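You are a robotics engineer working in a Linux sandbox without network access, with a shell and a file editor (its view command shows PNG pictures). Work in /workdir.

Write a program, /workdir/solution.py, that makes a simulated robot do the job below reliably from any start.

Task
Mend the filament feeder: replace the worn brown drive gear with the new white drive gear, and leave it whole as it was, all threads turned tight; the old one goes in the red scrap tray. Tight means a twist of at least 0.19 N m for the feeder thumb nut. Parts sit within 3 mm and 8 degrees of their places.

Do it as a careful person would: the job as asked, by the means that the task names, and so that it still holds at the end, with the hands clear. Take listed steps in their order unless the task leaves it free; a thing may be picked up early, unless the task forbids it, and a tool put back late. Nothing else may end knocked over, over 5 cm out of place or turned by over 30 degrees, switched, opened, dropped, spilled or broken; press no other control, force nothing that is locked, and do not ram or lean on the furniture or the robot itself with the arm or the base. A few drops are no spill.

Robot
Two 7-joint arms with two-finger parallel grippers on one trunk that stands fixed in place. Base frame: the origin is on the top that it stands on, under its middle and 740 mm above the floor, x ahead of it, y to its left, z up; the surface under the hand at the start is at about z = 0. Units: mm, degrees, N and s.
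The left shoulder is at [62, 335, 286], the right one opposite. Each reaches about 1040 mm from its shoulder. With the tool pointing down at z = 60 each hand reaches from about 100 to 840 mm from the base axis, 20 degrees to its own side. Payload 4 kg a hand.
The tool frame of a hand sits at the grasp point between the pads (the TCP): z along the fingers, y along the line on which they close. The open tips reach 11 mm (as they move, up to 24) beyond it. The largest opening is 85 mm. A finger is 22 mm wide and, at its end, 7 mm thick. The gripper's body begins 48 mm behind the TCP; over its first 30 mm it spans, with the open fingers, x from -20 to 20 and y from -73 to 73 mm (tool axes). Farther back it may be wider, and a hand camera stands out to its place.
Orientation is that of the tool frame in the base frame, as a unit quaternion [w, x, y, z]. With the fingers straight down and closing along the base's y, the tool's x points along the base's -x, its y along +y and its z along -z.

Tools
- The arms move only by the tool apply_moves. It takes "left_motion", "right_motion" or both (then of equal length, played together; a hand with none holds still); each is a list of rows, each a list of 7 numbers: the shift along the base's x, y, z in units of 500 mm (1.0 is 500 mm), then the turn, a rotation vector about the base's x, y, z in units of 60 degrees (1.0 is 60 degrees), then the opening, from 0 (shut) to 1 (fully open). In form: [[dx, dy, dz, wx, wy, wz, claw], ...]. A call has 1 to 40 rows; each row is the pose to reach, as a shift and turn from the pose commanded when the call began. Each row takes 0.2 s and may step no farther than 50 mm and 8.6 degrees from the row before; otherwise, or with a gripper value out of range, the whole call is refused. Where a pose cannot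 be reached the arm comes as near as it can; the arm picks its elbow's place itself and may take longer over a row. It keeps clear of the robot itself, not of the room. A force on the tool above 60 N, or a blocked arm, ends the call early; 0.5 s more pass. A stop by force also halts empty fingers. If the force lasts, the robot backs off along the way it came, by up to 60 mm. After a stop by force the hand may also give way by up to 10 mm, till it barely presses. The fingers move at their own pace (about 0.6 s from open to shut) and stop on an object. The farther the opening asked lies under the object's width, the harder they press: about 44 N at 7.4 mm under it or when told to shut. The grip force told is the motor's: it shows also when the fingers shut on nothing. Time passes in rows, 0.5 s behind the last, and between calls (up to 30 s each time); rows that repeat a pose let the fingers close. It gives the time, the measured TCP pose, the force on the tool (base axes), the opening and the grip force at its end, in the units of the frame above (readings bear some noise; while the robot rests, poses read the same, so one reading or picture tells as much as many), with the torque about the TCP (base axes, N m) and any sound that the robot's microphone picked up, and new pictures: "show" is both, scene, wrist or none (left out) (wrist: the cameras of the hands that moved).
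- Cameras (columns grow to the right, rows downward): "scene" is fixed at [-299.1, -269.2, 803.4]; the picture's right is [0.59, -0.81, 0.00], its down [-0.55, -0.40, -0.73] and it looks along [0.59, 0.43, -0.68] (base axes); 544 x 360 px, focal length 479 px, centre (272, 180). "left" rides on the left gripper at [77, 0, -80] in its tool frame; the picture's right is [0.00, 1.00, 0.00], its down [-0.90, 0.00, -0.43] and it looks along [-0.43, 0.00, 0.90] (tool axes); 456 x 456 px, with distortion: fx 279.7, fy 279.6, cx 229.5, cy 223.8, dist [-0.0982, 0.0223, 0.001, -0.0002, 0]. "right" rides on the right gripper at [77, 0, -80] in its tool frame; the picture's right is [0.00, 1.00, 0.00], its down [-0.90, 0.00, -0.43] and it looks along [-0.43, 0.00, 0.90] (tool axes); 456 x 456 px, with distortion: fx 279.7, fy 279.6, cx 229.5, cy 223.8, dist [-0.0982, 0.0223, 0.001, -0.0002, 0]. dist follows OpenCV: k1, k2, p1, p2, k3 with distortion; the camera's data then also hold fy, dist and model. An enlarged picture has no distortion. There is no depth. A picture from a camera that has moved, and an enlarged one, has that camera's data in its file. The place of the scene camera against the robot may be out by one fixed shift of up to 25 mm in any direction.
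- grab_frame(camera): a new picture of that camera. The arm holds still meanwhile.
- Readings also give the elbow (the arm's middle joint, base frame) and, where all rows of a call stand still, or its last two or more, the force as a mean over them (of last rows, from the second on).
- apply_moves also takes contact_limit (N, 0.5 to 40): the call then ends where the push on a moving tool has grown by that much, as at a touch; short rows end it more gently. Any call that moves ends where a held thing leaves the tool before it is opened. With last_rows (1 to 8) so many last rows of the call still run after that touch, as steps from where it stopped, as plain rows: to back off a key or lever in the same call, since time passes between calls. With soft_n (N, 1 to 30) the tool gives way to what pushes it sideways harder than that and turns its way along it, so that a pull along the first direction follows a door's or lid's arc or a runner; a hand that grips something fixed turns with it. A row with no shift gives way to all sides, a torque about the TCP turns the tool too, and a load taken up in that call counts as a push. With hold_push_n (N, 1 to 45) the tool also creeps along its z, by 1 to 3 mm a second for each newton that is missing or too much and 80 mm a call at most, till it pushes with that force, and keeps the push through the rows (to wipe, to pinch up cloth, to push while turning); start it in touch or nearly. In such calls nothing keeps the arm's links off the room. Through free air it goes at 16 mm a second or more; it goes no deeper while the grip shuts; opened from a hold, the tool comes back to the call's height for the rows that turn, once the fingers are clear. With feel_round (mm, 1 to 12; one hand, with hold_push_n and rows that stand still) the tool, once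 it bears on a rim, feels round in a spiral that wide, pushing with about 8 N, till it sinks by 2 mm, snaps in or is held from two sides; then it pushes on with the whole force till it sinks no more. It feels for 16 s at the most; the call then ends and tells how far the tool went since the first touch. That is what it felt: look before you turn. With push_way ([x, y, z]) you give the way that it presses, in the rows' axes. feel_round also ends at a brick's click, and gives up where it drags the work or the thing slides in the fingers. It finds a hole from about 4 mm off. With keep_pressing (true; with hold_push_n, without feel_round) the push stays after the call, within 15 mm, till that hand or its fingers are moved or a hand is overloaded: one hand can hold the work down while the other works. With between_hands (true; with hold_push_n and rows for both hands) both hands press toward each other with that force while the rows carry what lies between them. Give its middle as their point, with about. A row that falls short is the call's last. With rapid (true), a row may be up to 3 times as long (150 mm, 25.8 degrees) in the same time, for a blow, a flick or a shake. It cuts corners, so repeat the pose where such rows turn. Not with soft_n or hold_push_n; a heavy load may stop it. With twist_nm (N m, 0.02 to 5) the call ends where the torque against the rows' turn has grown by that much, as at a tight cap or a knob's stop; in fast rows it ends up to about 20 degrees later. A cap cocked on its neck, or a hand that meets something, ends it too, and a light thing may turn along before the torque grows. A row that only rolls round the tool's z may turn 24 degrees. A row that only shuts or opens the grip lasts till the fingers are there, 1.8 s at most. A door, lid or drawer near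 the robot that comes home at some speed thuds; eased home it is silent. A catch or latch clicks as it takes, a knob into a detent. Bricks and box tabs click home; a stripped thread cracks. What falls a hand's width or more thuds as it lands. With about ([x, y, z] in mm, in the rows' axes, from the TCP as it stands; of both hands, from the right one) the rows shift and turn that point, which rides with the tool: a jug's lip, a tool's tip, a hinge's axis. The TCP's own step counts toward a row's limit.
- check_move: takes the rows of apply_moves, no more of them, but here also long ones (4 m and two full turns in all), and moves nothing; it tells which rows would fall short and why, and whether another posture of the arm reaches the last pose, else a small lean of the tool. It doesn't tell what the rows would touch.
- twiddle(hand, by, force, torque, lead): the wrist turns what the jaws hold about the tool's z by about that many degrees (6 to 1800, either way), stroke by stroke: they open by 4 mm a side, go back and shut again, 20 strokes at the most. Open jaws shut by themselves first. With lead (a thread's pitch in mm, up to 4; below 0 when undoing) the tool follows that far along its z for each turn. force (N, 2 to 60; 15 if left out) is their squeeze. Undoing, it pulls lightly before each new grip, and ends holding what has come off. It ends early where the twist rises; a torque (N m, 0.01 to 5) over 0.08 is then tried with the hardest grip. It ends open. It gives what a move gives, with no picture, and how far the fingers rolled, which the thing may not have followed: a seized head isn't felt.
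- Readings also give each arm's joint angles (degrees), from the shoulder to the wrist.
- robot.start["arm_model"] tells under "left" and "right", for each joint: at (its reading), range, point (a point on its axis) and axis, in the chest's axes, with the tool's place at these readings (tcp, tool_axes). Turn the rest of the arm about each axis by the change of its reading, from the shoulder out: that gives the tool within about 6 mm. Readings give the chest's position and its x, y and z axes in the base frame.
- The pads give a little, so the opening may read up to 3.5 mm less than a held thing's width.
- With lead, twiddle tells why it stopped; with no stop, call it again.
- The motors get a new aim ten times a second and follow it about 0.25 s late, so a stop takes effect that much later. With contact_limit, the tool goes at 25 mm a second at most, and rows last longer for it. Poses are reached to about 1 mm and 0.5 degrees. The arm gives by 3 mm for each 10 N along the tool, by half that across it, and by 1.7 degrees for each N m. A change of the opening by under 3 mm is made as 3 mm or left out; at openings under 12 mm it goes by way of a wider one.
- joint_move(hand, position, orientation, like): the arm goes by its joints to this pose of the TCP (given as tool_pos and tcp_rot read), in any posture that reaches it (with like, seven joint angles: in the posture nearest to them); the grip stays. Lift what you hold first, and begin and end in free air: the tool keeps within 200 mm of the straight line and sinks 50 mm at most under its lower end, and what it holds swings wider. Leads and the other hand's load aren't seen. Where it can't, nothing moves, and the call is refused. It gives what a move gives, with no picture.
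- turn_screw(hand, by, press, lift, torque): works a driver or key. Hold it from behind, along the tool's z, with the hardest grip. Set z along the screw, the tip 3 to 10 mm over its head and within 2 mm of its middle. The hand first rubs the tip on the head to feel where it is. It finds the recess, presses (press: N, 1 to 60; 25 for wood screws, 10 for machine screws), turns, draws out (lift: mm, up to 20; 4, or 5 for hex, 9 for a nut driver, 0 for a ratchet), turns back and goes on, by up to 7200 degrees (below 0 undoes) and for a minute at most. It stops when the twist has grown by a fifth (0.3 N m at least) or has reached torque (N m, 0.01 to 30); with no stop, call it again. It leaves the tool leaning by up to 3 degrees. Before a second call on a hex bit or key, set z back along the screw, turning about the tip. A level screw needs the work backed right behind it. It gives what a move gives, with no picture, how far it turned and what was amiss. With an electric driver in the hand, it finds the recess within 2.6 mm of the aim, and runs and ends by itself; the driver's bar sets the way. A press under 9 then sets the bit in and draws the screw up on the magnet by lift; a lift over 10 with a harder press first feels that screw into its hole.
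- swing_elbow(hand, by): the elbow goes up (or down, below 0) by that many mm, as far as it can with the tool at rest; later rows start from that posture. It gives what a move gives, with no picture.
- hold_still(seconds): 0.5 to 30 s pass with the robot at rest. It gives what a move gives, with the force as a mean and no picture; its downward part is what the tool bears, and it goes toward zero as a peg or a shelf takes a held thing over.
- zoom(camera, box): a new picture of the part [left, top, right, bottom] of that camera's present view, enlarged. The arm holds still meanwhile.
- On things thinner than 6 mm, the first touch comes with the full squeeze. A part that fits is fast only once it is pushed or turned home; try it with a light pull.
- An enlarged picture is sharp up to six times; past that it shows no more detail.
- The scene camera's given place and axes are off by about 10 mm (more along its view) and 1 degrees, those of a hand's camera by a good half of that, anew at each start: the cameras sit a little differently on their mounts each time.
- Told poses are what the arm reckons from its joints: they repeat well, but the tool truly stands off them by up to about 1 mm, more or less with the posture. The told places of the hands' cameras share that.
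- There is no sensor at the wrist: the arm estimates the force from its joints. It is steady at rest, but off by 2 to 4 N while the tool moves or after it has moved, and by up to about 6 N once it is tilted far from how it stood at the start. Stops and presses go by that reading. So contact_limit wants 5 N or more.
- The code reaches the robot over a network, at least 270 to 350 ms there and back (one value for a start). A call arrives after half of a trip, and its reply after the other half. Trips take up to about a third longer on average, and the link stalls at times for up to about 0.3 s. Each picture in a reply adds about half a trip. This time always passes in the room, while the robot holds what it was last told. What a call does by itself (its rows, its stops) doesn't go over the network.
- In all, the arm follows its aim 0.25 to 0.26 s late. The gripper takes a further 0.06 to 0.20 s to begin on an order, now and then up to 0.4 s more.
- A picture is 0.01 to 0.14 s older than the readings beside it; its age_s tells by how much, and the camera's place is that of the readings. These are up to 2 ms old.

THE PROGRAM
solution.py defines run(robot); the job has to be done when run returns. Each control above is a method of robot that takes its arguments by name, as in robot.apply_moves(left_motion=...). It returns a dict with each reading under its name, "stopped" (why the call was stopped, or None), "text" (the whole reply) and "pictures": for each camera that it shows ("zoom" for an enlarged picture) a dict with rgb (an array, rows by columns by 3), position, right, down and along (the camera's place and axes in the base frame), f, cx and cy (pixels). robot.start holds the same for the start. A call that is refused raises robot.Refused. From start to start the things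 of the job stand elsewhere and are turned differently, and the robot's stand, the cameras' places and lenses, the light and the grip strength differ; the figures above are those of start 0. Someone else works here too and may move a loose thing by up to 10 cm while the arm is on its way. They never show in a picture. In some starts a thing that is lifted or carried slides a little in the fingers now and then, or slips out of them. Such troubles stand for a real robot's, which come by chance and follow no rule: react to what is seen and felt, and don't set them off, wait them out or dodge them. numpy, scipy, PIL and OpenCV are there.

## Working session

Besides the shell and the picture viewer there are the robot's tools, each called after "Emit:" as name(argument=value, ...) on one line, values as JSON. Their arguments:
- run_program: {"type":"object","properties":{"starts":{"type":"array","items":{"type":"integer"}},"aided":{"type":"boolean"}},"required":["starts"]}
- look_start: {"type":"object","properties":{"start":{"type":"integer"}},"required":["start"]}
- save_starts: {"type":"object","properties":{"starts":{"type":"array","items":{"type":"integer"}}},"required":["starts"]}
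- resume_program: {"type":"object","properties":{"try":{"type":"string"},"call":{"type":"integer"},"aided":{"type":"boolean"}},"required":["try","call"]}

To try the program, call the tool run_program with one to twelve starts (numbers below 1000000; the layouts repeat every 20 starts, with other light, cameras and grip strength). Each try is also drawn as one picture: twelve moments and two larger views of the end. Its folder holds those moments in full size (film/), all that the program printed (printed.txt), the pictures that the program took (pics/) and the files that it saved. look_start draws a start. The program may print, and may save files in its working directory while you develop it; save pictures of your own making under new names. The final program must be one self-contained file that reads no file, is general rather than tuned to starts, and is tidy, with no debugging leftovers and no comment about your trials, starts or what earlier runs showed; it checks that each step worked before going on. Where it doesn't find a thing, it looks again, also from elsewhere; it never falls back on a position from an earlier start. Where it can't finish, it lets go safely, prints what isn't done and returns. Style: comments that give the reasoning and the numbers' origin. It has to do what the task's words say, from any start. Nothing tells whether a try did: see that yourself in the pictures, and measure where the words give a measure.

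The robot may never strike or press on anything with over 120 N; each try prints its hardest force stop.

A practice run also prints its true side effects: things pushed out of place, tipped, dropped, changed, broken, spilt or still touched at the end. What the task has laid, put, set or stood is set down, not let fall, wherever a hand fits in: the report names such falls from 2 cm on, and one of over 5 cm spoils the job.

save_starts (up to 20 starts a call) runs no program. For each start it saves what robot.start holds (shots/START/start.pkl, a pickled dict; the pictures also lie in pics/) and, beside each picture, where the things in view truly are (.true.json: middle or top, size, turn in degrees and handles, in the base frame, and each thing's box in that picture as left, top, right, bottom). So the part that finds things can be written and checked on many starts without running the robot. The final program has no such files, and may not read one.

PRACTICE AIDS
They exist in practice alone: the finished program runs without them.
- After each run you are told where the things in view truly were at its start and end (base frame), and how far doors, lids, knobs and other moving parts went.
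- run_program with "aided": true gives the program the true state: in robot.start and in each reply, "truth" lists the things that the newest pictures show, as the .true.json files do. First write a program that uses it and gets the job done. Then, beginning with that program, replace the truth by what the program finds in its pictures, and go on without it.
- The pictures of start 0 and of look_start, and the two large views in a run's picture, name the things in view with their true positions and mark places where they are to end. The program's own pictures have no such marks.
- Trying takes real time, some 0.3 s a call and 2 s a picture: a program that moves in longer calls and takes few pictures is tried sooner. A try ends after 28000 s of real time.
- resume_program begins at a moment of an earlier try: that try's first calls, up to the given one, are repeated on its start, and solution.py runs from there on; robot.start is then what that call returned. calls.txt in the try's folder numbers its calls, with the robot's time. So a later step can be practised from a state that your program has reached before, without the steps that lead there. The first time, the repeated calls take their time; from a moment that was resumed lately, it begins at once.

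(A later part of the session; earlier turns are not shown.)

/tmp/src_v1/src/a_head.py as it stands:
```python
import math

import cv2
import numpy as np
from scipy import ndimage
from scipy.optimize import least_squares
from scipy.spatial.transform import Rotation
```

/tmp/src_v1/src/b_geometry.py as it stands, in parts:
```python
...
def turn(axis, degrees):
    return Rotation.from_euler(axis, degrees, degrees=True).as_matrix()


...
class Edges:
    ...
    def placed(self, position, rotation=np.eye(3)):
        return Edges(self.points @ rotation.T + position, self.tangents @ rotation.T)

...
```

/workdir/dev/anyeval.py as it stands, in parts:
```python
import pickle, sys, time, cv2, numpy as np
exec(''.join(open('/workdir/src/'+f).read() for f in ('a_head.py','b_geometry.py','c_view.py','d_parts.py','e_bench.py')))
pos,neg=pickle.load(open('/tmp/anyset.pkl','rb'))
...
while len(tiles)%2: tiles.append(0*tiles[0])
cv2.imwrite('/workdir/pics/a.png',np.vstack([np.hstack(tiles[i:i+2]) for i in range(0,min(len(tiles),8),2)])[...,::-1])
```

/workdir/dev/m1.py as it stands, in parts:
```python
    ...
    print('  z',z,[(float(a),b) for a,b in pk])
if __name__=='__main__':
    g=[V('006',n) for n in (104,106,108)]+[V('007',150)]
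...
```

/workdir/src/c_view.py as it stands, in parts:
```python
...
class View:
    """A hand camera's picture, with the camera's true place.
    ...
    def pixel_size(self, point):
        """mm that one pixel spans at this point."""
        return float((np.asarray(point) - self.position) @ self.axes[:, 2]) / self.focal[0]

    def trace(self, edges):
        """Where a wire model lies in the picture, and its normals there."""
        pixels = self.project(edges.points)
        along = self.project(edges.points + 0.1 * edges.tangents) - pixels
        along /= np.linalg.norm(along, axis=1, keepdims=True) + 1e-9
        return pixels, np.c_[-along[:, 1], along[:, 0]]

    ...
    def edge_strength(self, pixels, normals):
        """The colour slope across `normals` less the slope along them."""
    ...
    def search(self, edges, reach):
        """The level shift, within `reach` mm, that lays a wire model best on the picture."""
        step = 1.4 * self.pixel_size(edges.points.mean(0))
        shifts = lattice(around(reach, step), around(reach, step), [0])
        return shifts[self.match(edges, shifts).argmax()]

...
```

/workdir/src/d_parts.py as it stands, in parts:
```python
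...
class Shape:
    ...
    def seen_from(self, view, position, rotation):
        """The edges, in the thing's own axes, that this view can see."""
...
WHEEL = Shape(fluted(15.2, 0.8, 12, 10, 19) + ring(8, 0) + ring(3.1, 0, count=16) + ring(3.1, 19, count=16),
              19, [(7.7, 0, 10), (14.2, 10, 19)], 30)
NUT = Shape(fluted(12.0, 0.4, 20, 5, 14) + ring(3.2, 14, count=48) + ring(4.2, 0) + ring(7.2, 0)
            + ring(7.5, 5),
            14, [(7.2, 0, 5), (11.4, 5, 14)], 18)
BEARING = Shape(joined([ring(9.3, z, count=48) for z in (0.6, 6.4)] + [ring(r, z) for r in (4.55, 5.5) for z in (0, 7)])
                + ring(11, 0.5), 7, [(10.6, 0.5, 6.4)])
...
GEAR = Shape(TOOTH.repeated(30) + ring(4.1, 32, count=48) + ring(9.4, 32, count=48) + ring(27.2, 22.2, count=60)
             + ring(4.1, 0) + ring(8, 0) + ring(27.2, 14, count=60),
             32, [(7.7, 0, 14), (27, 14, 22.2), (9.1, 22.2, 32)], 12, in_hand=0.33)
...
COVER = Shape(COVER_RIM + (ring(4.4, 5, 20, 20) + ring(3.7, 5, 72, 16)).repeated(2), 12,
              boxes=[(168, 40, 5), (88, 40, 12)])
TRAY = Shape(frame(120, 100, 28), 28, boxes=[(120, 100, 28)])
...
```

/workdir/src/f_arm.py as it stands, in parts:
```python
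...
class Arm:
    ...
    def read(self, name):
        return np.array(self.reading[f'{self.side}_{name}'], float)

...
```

```bash
cd /workdir; cat > dev/show.py <<'EOF'
# show.py RUN:CALL:SHAPE:x,y,z:heading ...  overlays a model on the zoom picture of that call
import pickle, sys, re, cv2, numpy as np
exec(''.join(open('/workdir/src/'+f).read() for f in ('a_head.py','b_geometry.py','c_view.py','d_parts.py','e_bench.py')))
SH={'nut':NUT,'gear c':COVER,'drive':GEAR,'wheel':WHEEL,'bearing':BEARING,'tray':TRAY}
def case(run,call):
    log=open('/workdir/runs/%s/log.txt'%run).read().split('\n'); mount=None
    for l in log:
        m=re.search(r'calibrate True mount (\[.*?\])',l)
        if m: mount=np.array(eval(m[1]))
        m=re.search(r' m0 (-?[\d.]+)',l)
        if m: mount[0]=float(m[1])
        m=re.search(r'c0*%d +. accept \w+ (.*?) m([\d.]+) mid (\[.*?\]) R\(h(-?[\d.]+)'%call,l)
        if m: break
    shape=[v for k,v in SH.items() if k in m[1]][0]
    P=pickle.load(open('/workdir/runs/%s/pics.pkl'%run,'rb'))
    pic=[p for n,p,t in P if n==call][0]; v=View(list(pic.values())[0],mount)
    return shape,v,np.array(eval(m[3]))-shape.middle,turn('z',float(m[4])),float(m[2])
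if __name__=='__main__':
    tiles=[]
    for a in sys.argv[1:]:
        run,call=a.split(':'); shape,v,p,R,m=case(run,int(call))
        im=cv2.resize((255*(v.rgb/255.)**0.6).astype('uint8'),(456,456)); raw=im.copy()
        w=shape.seen_from(v,p,R).placed(p,R); px,nm=v.trace(w); s=v.edge_strength(px,nm); s=s/(s+4)
        for q,k in zip(px*456/v.rgb.shape[0],s): cv2.circle(im,tuple(int(round(x)) for x in q),1,(int(255*(1-k)),int(255*k),0),-1)
        print(a,m,s.mean(),len(s),v.rgb.shape,v.pixel_size(p)); tiles.append(np.vstack([raw,im]))
    cv2.imwrite('/workdir/pics/a.png',np.hstack(tiles)[...,::-1])
EOF
grep -h "accept.*brown.*m0.3" runs/025_start142/log.txt | cut -c1-120; grep -h "accept.*nut.* m0.[123]" runs/025_start140/log.txt | cut -c1-220; python3 dev/show.py 025_start145:436 025_start165:469 025_start142:$(grep -h "accept.*brown.*m0.3" runs/025_start142/log.txt | head -1 | sed 's/.* c\([0-9]*\) .*/\1/')
```

```text
  791.4 c272     = accept True brown drive gear m0.37 mid [235.64, 179.03, 50.0] R(h89.7 t0.0) TRUE [([235.0, 180.0, 50.
  994.4 c395   = accept False thumb nut by the gear m0.33 mid [184.68, 127.67, 89.28] R(h107.1 t0.0) TRUE [([270.0, -20.0, 7.0], -88.0, 0), ([185.0, 128.0, 89.0], -96.0, 0)]
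 1251.2 c455   = accept False thumb nut by the wheel m0.17 mid [184.58, 272.22, 88.7] R(h100.6 t0.0) TRUE [([185.0, 272.0, 89.0], 92.0, 0), ([185.0, 128.0, 86.0], 78.0, 0)]
 1333.5 c468   = accept False thumb nut by the wheel m0.14 mid [184.58, 272.22, 85.97] R(h104.3 t0.0) TRUE [([185.0, 272.0, 87.0], -86.0, 0), ([185.0, 128.0, 86.0], 78.0, 0)]
025_start145:436 0.32 0.31980113748235145 228 (456, 456, 3) 0.14407912342081178
025_start165:469 0.34 0.3414877742537564 244 (456, 456, 3) 0.1480410997788175
025_start142:272 0.37 0.3580410594455057 283 (456, 456, 3) 0.27406757313293834
```

View /workdir/pics/a.png

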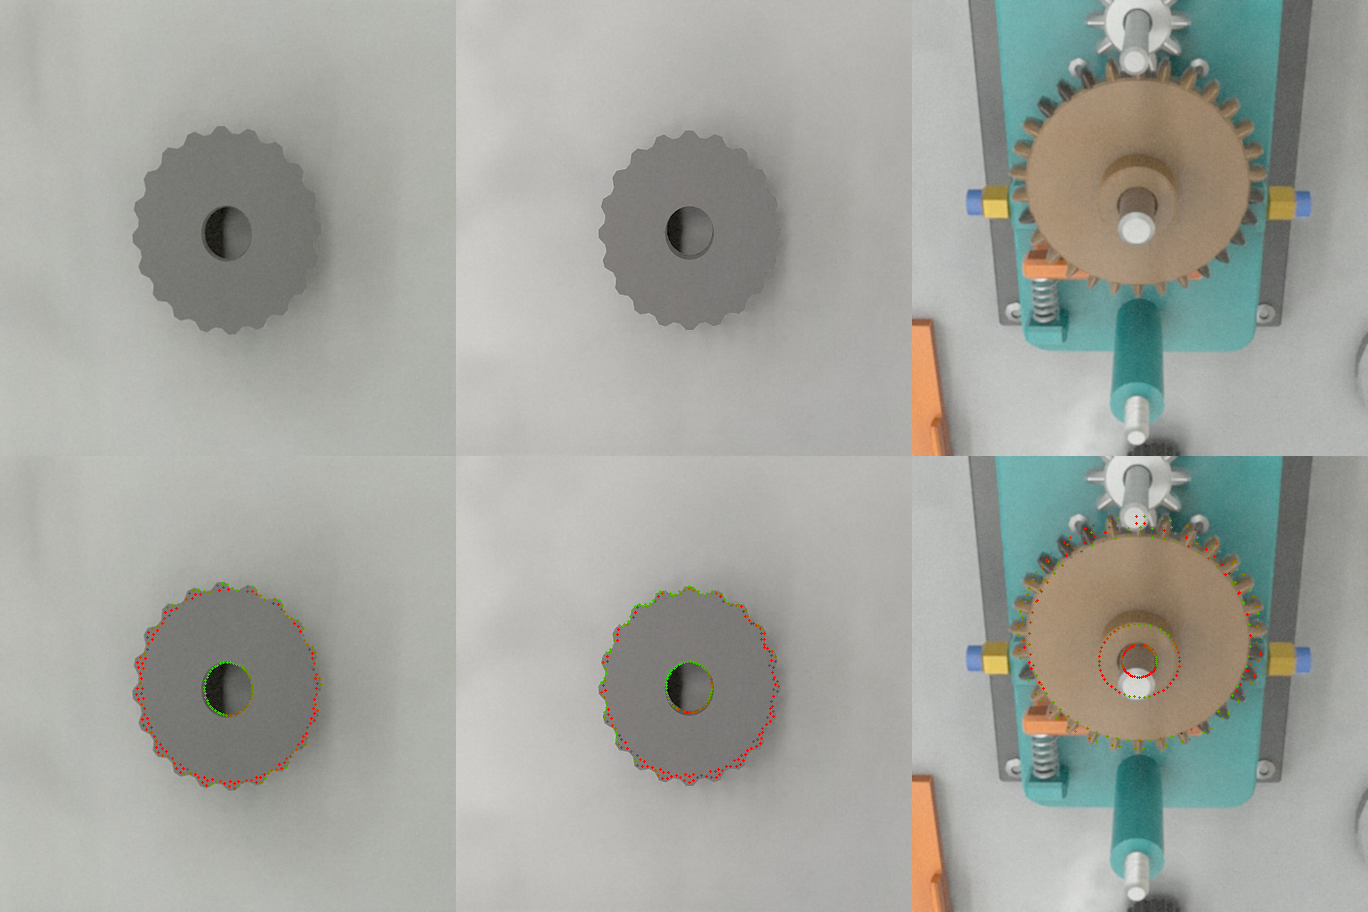

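```bash
cd /workdir; grep -c TROUBLE runs/025_*/log.txt; grep -n -B3 -A3 "accept.*nut.* m0.[123]" runs/025_start140/log.txt | cut -c1-200; python3 dev/show.py 025_start140:395 025_start140:455 025_start140:468
```

```text
runs/025_start140/log.txt:3
runs/025_start141/log.txt:8
runs/025_start142/log.txt:9
runs/025_start143/log.txt:0
runs/025_start145/log.txt:3
runs/025_start146/log.txt:0
runs/025_start147/log.txt:0
runs/025_start148/log.txt:8
runs/025_start149/log.txt:1
runs/025_start154/log.txt:1
runs/025_start157/log.txt:0
runs/025_start165/log.txt:1
209-  929.3 c391     apply_moves {'contact_limit': 6.5} [184.6, 128.4, 113.0] w 24.9 F [-0.7, -0.4, 1.3] T [0.08, -0.08, 0.14] touch
210-  929.3 c391   = slide_on foot [184.72, 127.88, 84.92]
211-  991.6 c392   twiddle {'hand': 'right', 'by': 900, 'force': 15, 'lead': 1.0, 'torque': 0.3} [185.2, 127.9, 111.4] w 37.7 F [-0.6, -1.0, 2.2] T [0.29, -0.13, 0.12] ['fingers rolled: 900.0']
212:  994.4 c395   = accept False thumb nut by the gear m0.33 mid [184.68, 127.67, 89.28] R(h107.1 t0.0) TRUE [([270.0, -20.0, 7.0], -88.0, 0), ([185.0, 128.0, 89.0], -96.0, 0)]
213-  994.4 c395   TROUBLE the thumb nut by the gear is not on its stud
214-  994.4 c395 free_hand
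215-  996.4 c396 put_on thumb nut by the gear
--
241- 1185.9 c451     apply_moves {'contact_limit': 6.5} [185.0, 272.7, 112.4] w 24.9 F [-0.4, 0.4, 0.7] T [0.02, -0.09, -0.04] touch
242- 1185.9 c451   = slide_on foot [184.88, 271.86, 84.33]
243- 1248.4 c452   twiddle {'hand': 'right', 'by': 900, 'force': 15, 'lead': 1.0, 'torque': 0.3} [184.9, 272.3, 110.6] w 37.7 F [-1.1, -1.3, 2.2] T [0.23, -0.29, -0.01] ['fingers rolled: 900.0']
244: 1251.2 c455   = accept False thumb nut by the wheel m0.17 mid [184.58, 272.22, 88.7] R(h100.6 t0.0) TRUE [([185.0, 272.0, 89.0], 92.0, 0), ([185.0, 128.0, 86.0], 78.0, 0)]
245- 1251.2 c455   TROUBLE the thumb nut by the wheel is not on its stud
246- 1251.2 c455 free_hand
247- 1253.3 c456 put_on thumb nut by the wheel
--
250- 1262.0 c461     = accept True thumb nut by the wheel m0.63 mid [184.58, 272.22, 89.47] R(h94.6 t0.0) TRUE [([185.0, 272.0, 89.0], 92.0, 0), ([185.0, 128.0, 86.0], 78.0, 0)]
251- 1264.7 c463   = travel ([184.58, 272.22, 110.47] 89.96 0) J [71.0, 51.0, -17.0, 60.0, 14.0, 70.0, 3.0]
252- 1330.7 c465   twiddle {'hand': 'right', 'by': 900, 'force': 15, 'lead': 1.0, 'torque': 0.3} [185.1, 271.7, 109.1] w 37.7 F [-1.4, -0.2, 2.2] T [0.12, -0.18, 0.09] ['fingers rolled: 900.0']
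253: 1333.5 c468   = accept False thumb nut by the wheel m0.14 mid [184.58, 272.22, 85.97] R(h104.3 t0.0) TRUE [([185.0, 272.0, 87.0], -86.0, 0), ([185.0, 128.0, 86.0], 78.0, 0)]
254- 1333.5 c468   TROUBLE the thumb nut by the wheel is not on its stud
255- 1333.5 c468 free_hand
256- 1335.7 c469 put_on thumb nut by the wheel
025_start140:395 0.33 0.07492928416236543 236 (456, 456, 3) 0.11091089077385206
025_start140:455 0.17 0.07714033520768512 234 (456, 456, 3) 0.11253107861969362
025_start140:468 0.14 0.07776669967006249 236 (456, 456, 3) 0.11537795903606919
```

View /workdir/pics/a.png

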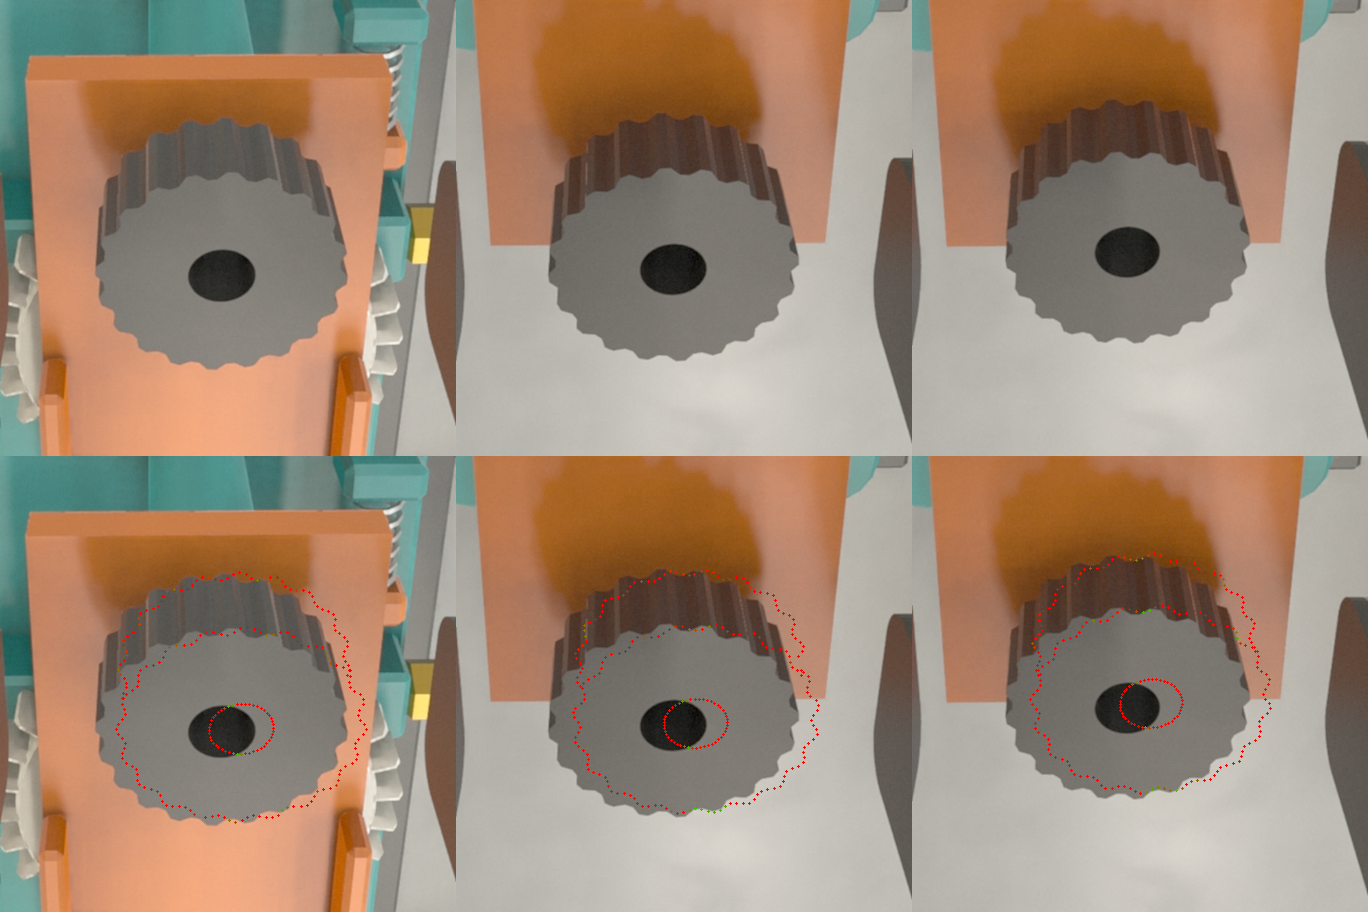

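```bash
cd /workdir; for s in 140 143 145 146 147 149 154 157 165; do echo "$s $(grep -o 'calibrate True mount \[[^]]*\]' runs/025_start$s/log.txt | cut -c22-) :: $(grep -o ' m0 [-0-9.]*' runs/025_start$s/log.txt | cut -c5- | tr '\n' ' ')"; done; sed -n '38,80p;196,215p' runs/025_start140/log.txt | cut -c1-210; grep TROUBLE runs/025_start1{49,54}/log.txt
```

```text
140 [-5.27, -3.55, 12.94, 0.6, -0.33, -0.03] :: -6.15 -6.40 -5.96 -6.68 -6.25 -6.53 -6.34 -5.34 -6.27 -6.30 -6.60 -6.44 -6.41 -6.34 -6.39 -6.11 -6.14 -6.40 -6.20 -6.45 -6.52 -6.51 -6.54 -6.42 -6.43 -6.35 -6.11 -6.47 -6.35 -6.25 -6.49 -6.38 -6.76 -6.33 -6.40 -6.46 
143 [-5.02, -3.32, -1.81, -0.06, 0.19, 0.31] :: -5.82 -6.02 -6.15 -5.83 -4.83 -5.83 -5.71 -4.71 -5.70 -6.28 -6.17 -6.17 -5.94 -5.72 -5.90 -5.81 -5.88 -5.93 -5.74 -6.09 -5.97 -6.01 -5.67 -6.00 -5.90 -5.96 -5.77 -5.69 -5.79 -6.31 -5.70 -5.78 -5.87 -6.08 -5.16 -5.74 
145 [3.21, -6.0, 9.0, -0.18, 0.87, -0.15] :: 2.26 2.30 2.52 2.59 3.56 2.56 2.83 3.74 2.74 2.31 2.32 2.52 2.47 2.39 2.62 2.95 2.43 2.53 2.50 2.36 2.92 2.43 2.74 2.49 2.33 2.21 2.19 2.94 2.67 2.83 2.52 2.57 2.19 2.08 2.49 2.50 2.73 2.60 2.63 2.68 2.70 2.56 2.47 2.54 2.61 2.62 
146 [3.32, 2.05, -9.29, 0.19, 0.76, -0.17] :: 4.01 4.10 3.66 3.97 2.97 3.97 3.95 2.95 3.89 3.95 3.66 3.97 4.03 3.84 4.14 3.69 3.91 3.94 3.86 3.83 3.91 3.93 4.07 4.07 3.67 4.10 3.95 3.93 3.74 3.85 4.15 3.84 3.95 4.05 4.07 4.05 
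147 [3.39, 2.96, -0.56, 0.24, -0.35, 0.27] :: 4.01 3.93 3.69 3.91 3.11 4.08 3.98 3.16 3.85 3.49 4.12 3.88 3.87 3.87 4.13 3.71 4.26 4.23 4.09 4.07 3.69 3.87 4.29 3.98 3.86 3.84 3.98 4.08 4.13 3.86 4.06 3.84 4.10 3.94 4.10 3.91 
149 [-3.51, 1.79, -4.06, -0.02, -0.15, -0.02] :: -4.24 -4.41 -4.60 -4.45 -3.45 -4.26 -4.14 -3.14 -4.04 -4.36 -4.64 -4.37 -4.07 -4.22 -4.62 -4.16 -4.26 -4.47 -4.19 -4.13 -4.11 -4.36 -4.25 -4.36 -4.52 -4.50 -4.25 -4.33 -4.55 -4.25 -4.03 -4.23 -4.40 -4.24 -4.43 -4.25 
154 [-1.46, 3.26, 7.41, 0.49, -0.13, -0.13] :: -1.24 -1.22 -1.17 -1.22 -1.17 -1.13 -1.32 -1.53 -1.02 -1.63 -1.15 -1.18 -1.03 -1.16 -1.19 -1.34 -1.24 -1.11 -1.23 -1.36 -1.17 -1.35 -1.33 -1.25 -1.21 -1.34 -1.19 -1.48 -1.32 -1.63 -1.20 -0.94 -1.33 -0.89 -1.48 -1.47 
157 [-0.43, -1.86, -0.65, -0.14, -0.69, -0.65] :: 0.11 -0.20 -0.07 -0.14 -0.32 -0.32 -0.23 -1.06 -0.15 -0.44 -0.36 -0.20 -0.14 0.04 -0.15 -0.29 -0.46 -0.24 -0.52 -0.20 -0.34 -0.10 -0.26 -0.27 -0.36 -0.42 -0.54 -0.49 -0.49 -0.12 -0.16 -0.15 -0.05 -0.25 0.19 -0.49 
165 [1.94, -2.5, -11.32, -0.14, -0.7, 0.06] :: 1.69 1.80 1.48 2.04 1.58 1.81 1.93 1.65 1.85 1.96 1.74 1.63 1.62 1.38 1.75 1.76 1.82 2.33 1.91 1.99 2.00 1.78 2.05 1.88 1.78 1.65 1.75 1.85 1.90 1.56 1.76 1.41 1.88 1.79 1.98 1.71 
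  109.1 c083     = measure_hold True feed wheel [0.47, 0.47] mid [0.76, 0.0, 21.81] lean -0.4 w 31.9 F 47 m0 -5.96 TRUEHOLD [0.7, 0.1, 22.0] tilt 1
  114.8 c086     apply_moves {'contact_limit': 6.5} [299.8, 219.9, 31.6] w 31.9 F [-2.0, 0.7, 1.0] T [0.04, -0.27, 0.19] touch
  116.5 c087 STEP 2
  116.5 c087 take_off thumb nut by the wheel
  116.5 c087   locate thumb nut by the wheel
  123.1 c091     = travel ([185.71, 271.88, 165.0] 89.96 0.00) J [79.0, 48.0, 3.0, 59.0, -3.0, 73.0, 13.0]
  124.4 c093     = accept True thumb nut by the wheel m0.54 mid [185.71, 271.88, 86.0] R(h92.3 t0.0) TRUE [([185.0, 272.0, 86.0], -90.0, 0), ([185.0, 128.0, 86.0], -90.0, 0)]
  127.0 c095   = travel ([185.71, 271.88, 107.0] 89.96 0) J [80.0, 50.0, 4.0, 62.0, -3.0, 69.0, 14.0]
  132.2 c099   = measure_hold True thumb nut by the wheel [0.53] mid [0.87, 0.0, 20.69] lean -0.5 w 24.9 F 47 m0 -6.68 TRUEHOLD [0.5, 0.4, 20.7] tilt 0
  132.2 c099   = grip post [184.58, 272.22, 0.0]
  210.1 c100   twiddle {'hand': 'right', 'by': -1800, 'force': 15, 'lead': -1.0} [184.4, 271.9, 109.5] w 37.7 F [-1.5, 0.6, 1.0] T [-0.04, -0.22, 0.15] ['fingers rolled: -721.0']
  212.9 c103   = accept True thumb nut by the wheel m0.60 mid [184.58, 272.22, 87.94] R(h94.0 t0.0) TRUE [([185.0, 272.0, 88.0], -88.0, 0), ([185.0, 128.0, 86.0], -90.0, 0)]
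  283.7 c105   twiddle {'hand': 'right', 'by': -1800, 'force': 15, 'lead': -1.0} [185.0, 271.6, 111.1] w 37.7 F [-0.1, -0.3, 0.6] T [0.02, -0.05, 0.05] ['fingers rolled: -720.0']
  286.6 c108   = accept True thumb nut by the wheel m0.63 mid [184.58, 272.22, 90.06] R(h94.6 t0.0) TRUE [([185.0, 272.0, 90.0], -88.0, 0), ([185.0, 128.0, 86.0], -90.0, 0)]
  356.2 c110   twiddle {'hand': 'right', 'by': -1800, 'force': 15, 'lead': -1.0} [185.1, 271.4, 117.7] w 24.9 F [-1.8, -0.4, 1.0] T [0.17, -0.29, 0.12] ['fingers rolled: -720.0', 'stopped: it has come off its t
  356.2 c110   lift
  358.7 c113     = measure_hold True thumb nut by the wheel [0.59] mid [0.87, -0.0, 20.41] lean 0.4 w 24.9 F 47 m0 -6.25 TRUEHOLD [0.8, -0.1, 20.5] tilt 0
  358.7 c113   set_down .
  365.6 c117     = travel ([270.0, -20.81, 33.41] 89.96 0.00) J [44.0, 35.0, -16.0, 119.0, 19.0, 29.0, 16.0]
  366.9 c119     = measure_hold True thumb nut by the wheel [0.61] mid [0.87, -0.0, 20.38] lean 0.4 w 24.9 F 46 m0 -6.53 TRUEHOLD [0.1, 0.6, 21.5] tilt 0
  371.7 c122     apply_moves {'contact_limit': 6.5} [270.3, -20.3, 28.2] w 24.9 F [-0.3, 1.1, 1.4] T [-0.22, 0.01, 0.18] touch
  373.1 c123 STEP 3
  373.1 c123 take_off thumb nut by the gear
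  373.1 c123   locate thumb nut by the gear
  376.9 c126     = travel ([185.6, 127.88, 165.0] 89.96 0.00) J [61.0, 33.0, -21.0, 92.0, 13.0, 58.0, 4.0]
  378.2 c128     = accept True thumb nut by the gear m0.64 mid [185.6, 127.88, 86.0] R(h92.2 t0.0) TRUE [([270.0, -20.0, 7.0], -88.0, 0), ([185.0, 128.0, 86.0], -90.0, 0)]
  380.3 c130   = travel ([185.6, 127.88, 107.0] 89.96 0) J [61.0, 35.0, -21.0, 95.0, 15.0, 52.0, 3.0]
  385.7 c134   = measure_hold True thumb nut by the gear [0.54] mid [0.41, 0.0, 20.9] lean -0.8 w 24.9 F 46 m0 -6.34 TRUEHOLD [0.6, 0.3, 20.8] tilt 0
  385.7 c134   = grip post [184.68, 127.67, 0.0]
  462.2 c135   twiddle {'hand': 'right', 'by': -1800, 'force': 15, 'lead': -1.0} [184.2, 127.9, 109.1] w 37.7 F [-0.8, -0.5, 0.8] T [0.12, -0.23, -0.04] ['fingers rolled: -910.0']
  464.9 c138   = accept True thumb nut by the gear m0.65 mid [184.68, 127.67, 87.66] R(h101.3 t0.0) TRUE [([270.0, -20.0, 7.0], -88.0, 0), ([185.0, 128.0, 88.0], 99.0, 0)]
  534.5 c140   twiddle {'hand': 'right', 'by': -1800, 'force': 15, 'lead': -1.0} [184.3, 128.1, 112.2] w 37.7 F [-1.4, -0.6, 0.7] T [-0.04, -0.24, -0.07] ['fingers rolled: -720.0']
  537.3 c143   = accept True thumb nut by the gear m0.64 mid [184.68, 127.67, 90.03] R(h99.9 t0.0) TRUE [([270.0, -20.0, 7.0], -88.0, 0), ([185.0, 128.0, 90.0], 98.0, 0)]
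  589.4 c145   twiddle {'hand': 'right', 'by': -1800, 'force': 15, 'lead': -1.0} [184.7, 127.6, 118.5] w 24.9 F [-0.7, 0.3, 0.3] T [-0.07, -0.12, 0.04] ['fingers rolled: -540.0', 'stopped: it has come off its t
  589.4 c145   lift
  591.8 c148     = measure_hold True thumb nut by the gear [0.65] mid [0.41, 0.0, 21.2] lean -0.0 w 24.9 F 47 m0 -5.34 TRUEHOLD [-0.5, -0.5, 21.5] tilt 0
  591.8 c148   set_down .
  594.2 c149     swing_elbow [184.7, 127.6, 119.7] [46.3, 44.0, -47.4, 94.8, 36.8, 58.6, 173.8]
  604.0 c154     = travel ([330.0, -0.3, 34.2] 89.96 0.00) J [49.0, 37.0, -2.0, 110.0, 3.0, 33.0, 37.0]
  605.3 c156     = measure_hold True thumb nut by the gear [0.62] mid [0.41, 0.0, 21.31] lean -0.3 w 24.9 F 47 m0 -6.27 TRUEHOLD [-0.3, 0.3, 21.0] tilt 1
  610.3 c159     apply_moves {'contact_limit': 6.5} [330.0, -0.4, 28.6] w 24.9 F [-2.3, -0.3, 0.9] T [0.15, -0.29, 0.0] touch
  612.0 c160 STEP 4
  612.0 c160 take_off gear cover
  899.0 c369 STEP 10
  899.0 c369 put_on thumb nut by the gear
  899.0 c369   locate thumb nut by the gear
  902.9 c371     = travel ([330.1, -76.44, 124.25] 89.96 0.00) J [40.0, 23.0, -4.0, 116.0, 3.0, 40.0, 44.0]
  904.3 c373     = accept True thumb nut by the gear m0.49 mid [330.22, 0.01, 7.0] R(h106.5 t0.0) TRUE [([270.0, -20.0, 7.0], -88.0, 0), ([330.0, 0.0, 7.0], 86.0, 0)]
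  907.5 c375   = travel ([330.22, 0.01, 28.0] 89.96 0) J [48.0, 37.0, -4.0, 109.0, 4.0, 34.0, 36.0]
  913.0 c379   = measure_hold True thumb nut by the gear [0.54] mid [-0.44, 0.0, 21.1] lean -1.1 w 24.9 F 47 m0 -6.47 TRUEHOLD [-0.3, 0.4, 21.1] tilt 0
  913.0 c379   = grip post [184.68, 127.67, 0.0]
  913.0 c379   lift
  917.1 c382     = measure_hold True thumb nut by the gear [0.61] mid [-0.43, 0.0, 20.86] lean -0.2 w 24.9 F 47 m0 -6.35 TRUEHOLD [-0.8, 0.6, 21.1] tilt 1
  917.1 c382   slide_on thumb nut by the gear
  922.1 c385     = travel ([184.68, 128.24, 113.36] 90.32 0.00) J [72.0, 34.0, -5.0, 96.0, 4.0, 50.0, 13.0]
  923.5 c387     = measure_hold True thumb nut by the gear [0.57] mid [-0.43, 0.0, 21.08] lean -0.1 w 24.9 F 46 m0 -6.25 TRUEHOLD [-0.4, 0.2, 21.1] tilt 0
  929.3 c391     apply_moves {'contact_limit': 6.5} [184.6, 128.4, 113.0] w 24.9 F [-0.7, -0.4, 1.3] T [0.08, -0.08, 0.14] touch
  929.3 c391   = slide_on foot [184.72, 127.88, 84.92]
  991.6 c392   twiddle {'hand': 'right', 'by': 900, 'force': 15, 'lead': 1.0, 'torque': 0.3} [185.2, 127.9, 111.4] w 37.7 F [-0.6, -1.0, 2.2] T [0.29, -0.13, 0.12] ['fingers rolled: 900.0']
  994.4 c395   = accept False thumb nut by the gear m0.33 mid [184.68, 127.67, 89.28] R(h107.1 t0.0) TRUE [([270.0, -20.0, 7.0], -88.0, 0), ([185.0, 128.0, 89.0], -96.0, 0)]
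  994.4 c395   TROUBLE the thumb nut by the gear is not on its stud
  994.4 c395 free_hand
  996.4 c396 put_on thumb nut by the gear
runs/025_start149/log.txt: 1457.1 c478   TROUBLE the fingers did not get the feed wheel
runs/025_start154/log.txt:  855.1 c340   TROUBLE the fingers did not get the gear cover
```

```bash
cd /workdir; python3 - <<'EOF'
import pickle
P=pickle.load(open('runs/025_start141/pics.pkl','rb'))
last=None
for n,p,tr in P:
    for t in tr or []:
        if 'leaflet' in t['name']:
            k=(t['centre'],t['yaw'],t.get('tilt'))
            if k!=last: print(n,k,t.get('size'))
            last=k
EOF
sed -n '140,232p' runs/025_start141/log.txt | grep "travel\|whole\|swing" | cut -c1-150 | head -70
```

```text
8 ([504.0, 150.0, 133.0], -97.0, 0) [420.0, 193.0, 265.0]
217 ([493.0, 151.0, 133.0], -100.0, 0) [420.0, 193.0, 265.0]
  803.5 c277         = travel ([419.36, -160.08, 205.2] 89.97 0.00) J [8.0, 20.0, -22.0, 104.0, 9.0, 58.0, 56.0]
  811.4 c282         = travel ([449.7, -210.41, 245.2] -30.03 0.00) J [18.0, 17.0, 2.0, 98.0, -1.0, 65.0, -45.0]
  821.1 c287         = travel ([386.08, -194.64, 205.2] 179.97 0.00) J [-10.0, 18.0, -41.0, 111.0, 14.0, 56.0, 142.0]
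  828.4 c291         = travel ([417.36, -160.08, 205.2] 89.97 0.00) J [10.0, 20.0, -20.0, 104.0, 8.0, 58.0, 56.0]
  836.4 c296         = travel ([447.7, -210.41, 245.2] -30.03 0.00) J [20.0, 17.0, 4.0, 98.0, -1.0, 65.0, -46.0]
  846.1 c301         = travel ([384.08, -194.64, 205.2] 179.97 0.00) J [-8.0, 17.0, -38.0, 111.0, 13.0, 56.0, 144.0]
  853.5 c307       = whole [340.9, -380.5, 329.9] [-32.0, -2.0, -20.0, 104.0, -1.0, 78.0, 142.0]
  857.5 c311       = whole [310.6, -160.5, 329.7] [-8.0, 0.0, -42.0, 102.0, 0.0, 78.0, 136.0]
  860.5 c314       = whole [269.8, 39.9, 330.2] [27.0, 23.0, -50.0, 82.0, 18.0, 83.0, 103.0]
  863.4 c315       swing_elbow [269.7, 39.4, 330.3] [50.9, 16.6, -12.7, 82.9, 3.5, 81.0, 116.2]
  869.3 c320       = whole [240.6, 225.0, 329.7] [67.0, 41.0, -14.0, 43.0, 9.0, 97.0, 103.0]
  876.3 c324       = whole [380.6, 160.4, 329.8] [64.0, 41.0, 20.0, 44.0, -13.0, 97.0, -31.0]
  879.6 c327       = whole [409.6, -80.7, 330.0] [54.0, 17.0, 26.0, 84.0, -7.0, 81.0, -18.0]
  882.6 c330       = whole [419.2, -330.4, 329.6] [31.0, 8.0, 36.0, 96.0, -5.0, 79.0, 6.0]
  887.2 c332       = travel ([415.32, -228.68, 162.19] 89.97 0.00) J [29.0, 19.0, 17.0, 114.0, -7.0, 48.0, 82.0]
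  890.5 c336       = travel ([417.32, -228.68, 162.19] 89.97 0.00) J [28.0, 19.0, 16.0, 114.0, -8.0, 48.0, 82.0]
  893.8 c340       = travel ([421.32, -228.68, 162.19] 89.97 0.00) J [28.0, 20.0, 16.0, 113.0, -8.0, 48.0, 83.0]
  897.1 c344       = travel ([419.32, -228.68, 162.19] 89.97 0.00) J [29.0, 20.0, 16.0, 113.0, -7.0, 48.0, 82.0]
  900.7 c348         = travel ([415.36, -158.08, 205.2] 89.97 0.00) J [39.0, 18.0, 17.0, 105.0, -6.0, 58.0, 70.0]
  907.8 c352         = travel ([433.51, -221.06, 205.2] -60.03 0.00) J [54.0, 22.0, 52.0, 107.0, -20.0, 60.0, -54.0]
  912.2 c355         swing_elbow [434.1, -221.3, 205.3] [26.0, 17.4, 12.9, 106.2, -4.6, 56.8, -71.1]
  920.6 c358         = travel ([382.08, -192.64, 205.2] 179.97 0.00) J [-6.0, 17.0, -37.0, 111.0, 13.0, 56.0, 143.0]
  927.8 c362         = travel ([417.36, -158.08, 205.2] 89.97 0.00) J [12.0, 19.0, -18.0, 104.0, 7.0, 57.0, 58.0]
  935.5 c367         = travel ([447.7, -208.41, 245.2] -30.03 0.00) J [22.0, 17.0, 6.0, 98.0, -2.0, 65.0, -45.0]
  945.5 c372         = travel ([384.08, -192.64, 205.2] 179.97 0.00) J [-4.0, 16.0, -33.0, 111.0, 11.0, 56.0, 145.0]
  952.5 c376         = travel ([421.36, -158.08, 205.2] 89.97 0.00) J [14.0, 20.0, -14.0, 104.0, 5.0, 57.0, 60.0]
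  960.2 c381         = travel ([451.7, -208.41, 245.2] -30.03 0.00) J [24.0, 17.0, 9.0, 98.0, -3.0, 65.0, -44.0]
  969.8 c386         = travel ([388.08, -192.64, 205.2] 179.97 0.00) J [-3.0, 16.0, -31.0, 111.0, 10.0, 55.0, 147.0]
  977.0 c390         = travel ([419.36, -158.08, 205.2] 89.97 0.00) J [15.0, 20.0, -13.0, 104.0, 4.0, 58.0, 60.0]
  984.4 c395         = travel ([449.7, -208.41, 245.2] -30.03 0.00) J [27.0, 17.0, 13.0, 98.0, -4.0, 65.0, -43.0]
  994.2 c400         = travel ([386.08, -192.64, 205.2] 179.97 0.00) J [1.0, 15.0, -26.0, 111.0, 8.0, 55.0, 148.0]
 1002.1 c406       = whole [375.4, -425.5, 329.7] [-23.0, 4.0, -7.0, 99.0, 0.0, 78.0, 146.0]
 1005.1 c409       = whole [345.0, -204.2, 330.2] [-2.0, 1.0, -26.0, 101.0, 0.0, 78.0, 146.0]
 1010.5 c413       = whole [305.3, -3.9, 329.1] [24.0, 17.0, -39.0, 86.0, 11.0, 80.0, 116.0]
 1013.9 c416       = whole [275.5, 179.8, 330.7] [52.0, 39.0, -36.0, 52.0, 22.0, 94.0, 100.0]
 1021.6 c420       = whole [415.6, 114.5, 329.2] [50.0, 38.0, -2.0, 49.0, 1.0, 93.0, -32.0]
 1024.7 c423       = whole [444.4, -125.3, 330.6] [30.0, 17.0, 2.0, 82.0, -0.0, 81.0, -17.0]
 1027.7 c426       = whole [454.7, -375.2, 329.7] [4.0, 12.0, 14.0, 89.0, -3.0, 80.0, 10.0]
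 1032.0 c428       = travel ([415.32, -228.68, 162.19] 89.97 0.00) J [11.0, 19.0, -6.0, 113.0, 3.0, 47.0, 71.0]
 1035.3 c432       = travel ([423.32, -228.68, 162.19] 89.97 0.00) J [11.0, 20.0, -6.0, 112.0, 3.0, 48.0, 72.0]
 1038.6 c436       = travel ([419.32, -228.68, 162.19] 89.97 0.00) J [11.0, 20.0, -6.0, 112.0, 3.0, 48.0, 72.0]
 1041.9 c440       = travel ([417.32, -228.68, 162.19] 89.97 0.00) J [11.0, 20.0, -6.0, 113.0, 3.0, 48.0, 72.0]
 1045.5 c444         = travel ([415.36, -158.08, 205.2] 89.97 0.00) J [20.0, 19.0, -8.0, 104.0, 3.0, 57.0, 61.0]
 1052.7 c448         = travel ([433.51, -221.06, 205.2] -60.03 0.00) J [35.0, 18.0, 24.0, 107.0, -9.0, 57.0, -66.0]
 1063.2 c453         = travel ([382.08, -192.64, 205.2] 179.97 0.00) J [4.0, 14.0, -23.0, 112.0, 7.0, 55.0, 150.0]
 1070.1 c457         = travel ([423.36, -158.08, 205.2] 89.97 0.00) J [20.0, 19.0, -6.0, 103.0, 2.0, 58.0, 62.0]
 1077.7 c462         = travel ([453.7, -208.41, 245.2] -30.03 0.00) J [32.0, 18.0, 20.0, 98.0, -7.0, 66.0, -40.0]
 1087.5 c467         = travel ([390.08, -192.64, 205.2] 179.97 0.00) J [5.0, 15.0, -21.0, 110.0, 6.0, 56.0, 151.0]
 1094.5 c471         = travel ([419.36, -158.08, 205.2] 89.97 0.00) J [23.0, 19.0, -2.0, 104.0, 1.0, 58.0, 64.0]
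 1102.3 c476         = travel ([449.7, -208.41, 245.2] -30.03 0.00) J [34.0, 17.0, 23.0, 99.0, -8.0, 65.0, -40.0]
 1112.2 c481         = travel ([386.08, -192.64, 205.2] 179.97 0.00) J [9.0, 14.0, -17.0, 111.0, 5.0, 56.0, 152.0]
 1119.1 c485         = travel ([417.36, -158.08, 205.2] 89.97 0.00) J [26.0, 18.0, 1.0, 104.0, -0.0, 57.0, 65.0]
 1126.8 c490         = travel ([447.7, -208.41, 245.2] -30.03 0.00) J [37.0, 18.0, 26.0, 99.0, -9.0, 66.0, -38.0]
 1136.4 c495         = travel ([384.08, -192.64, 205.2] 179.97 0.00) J [11.0, 14.0, -14.0, 112.0, 4.0, 55.0, 153.0]
```

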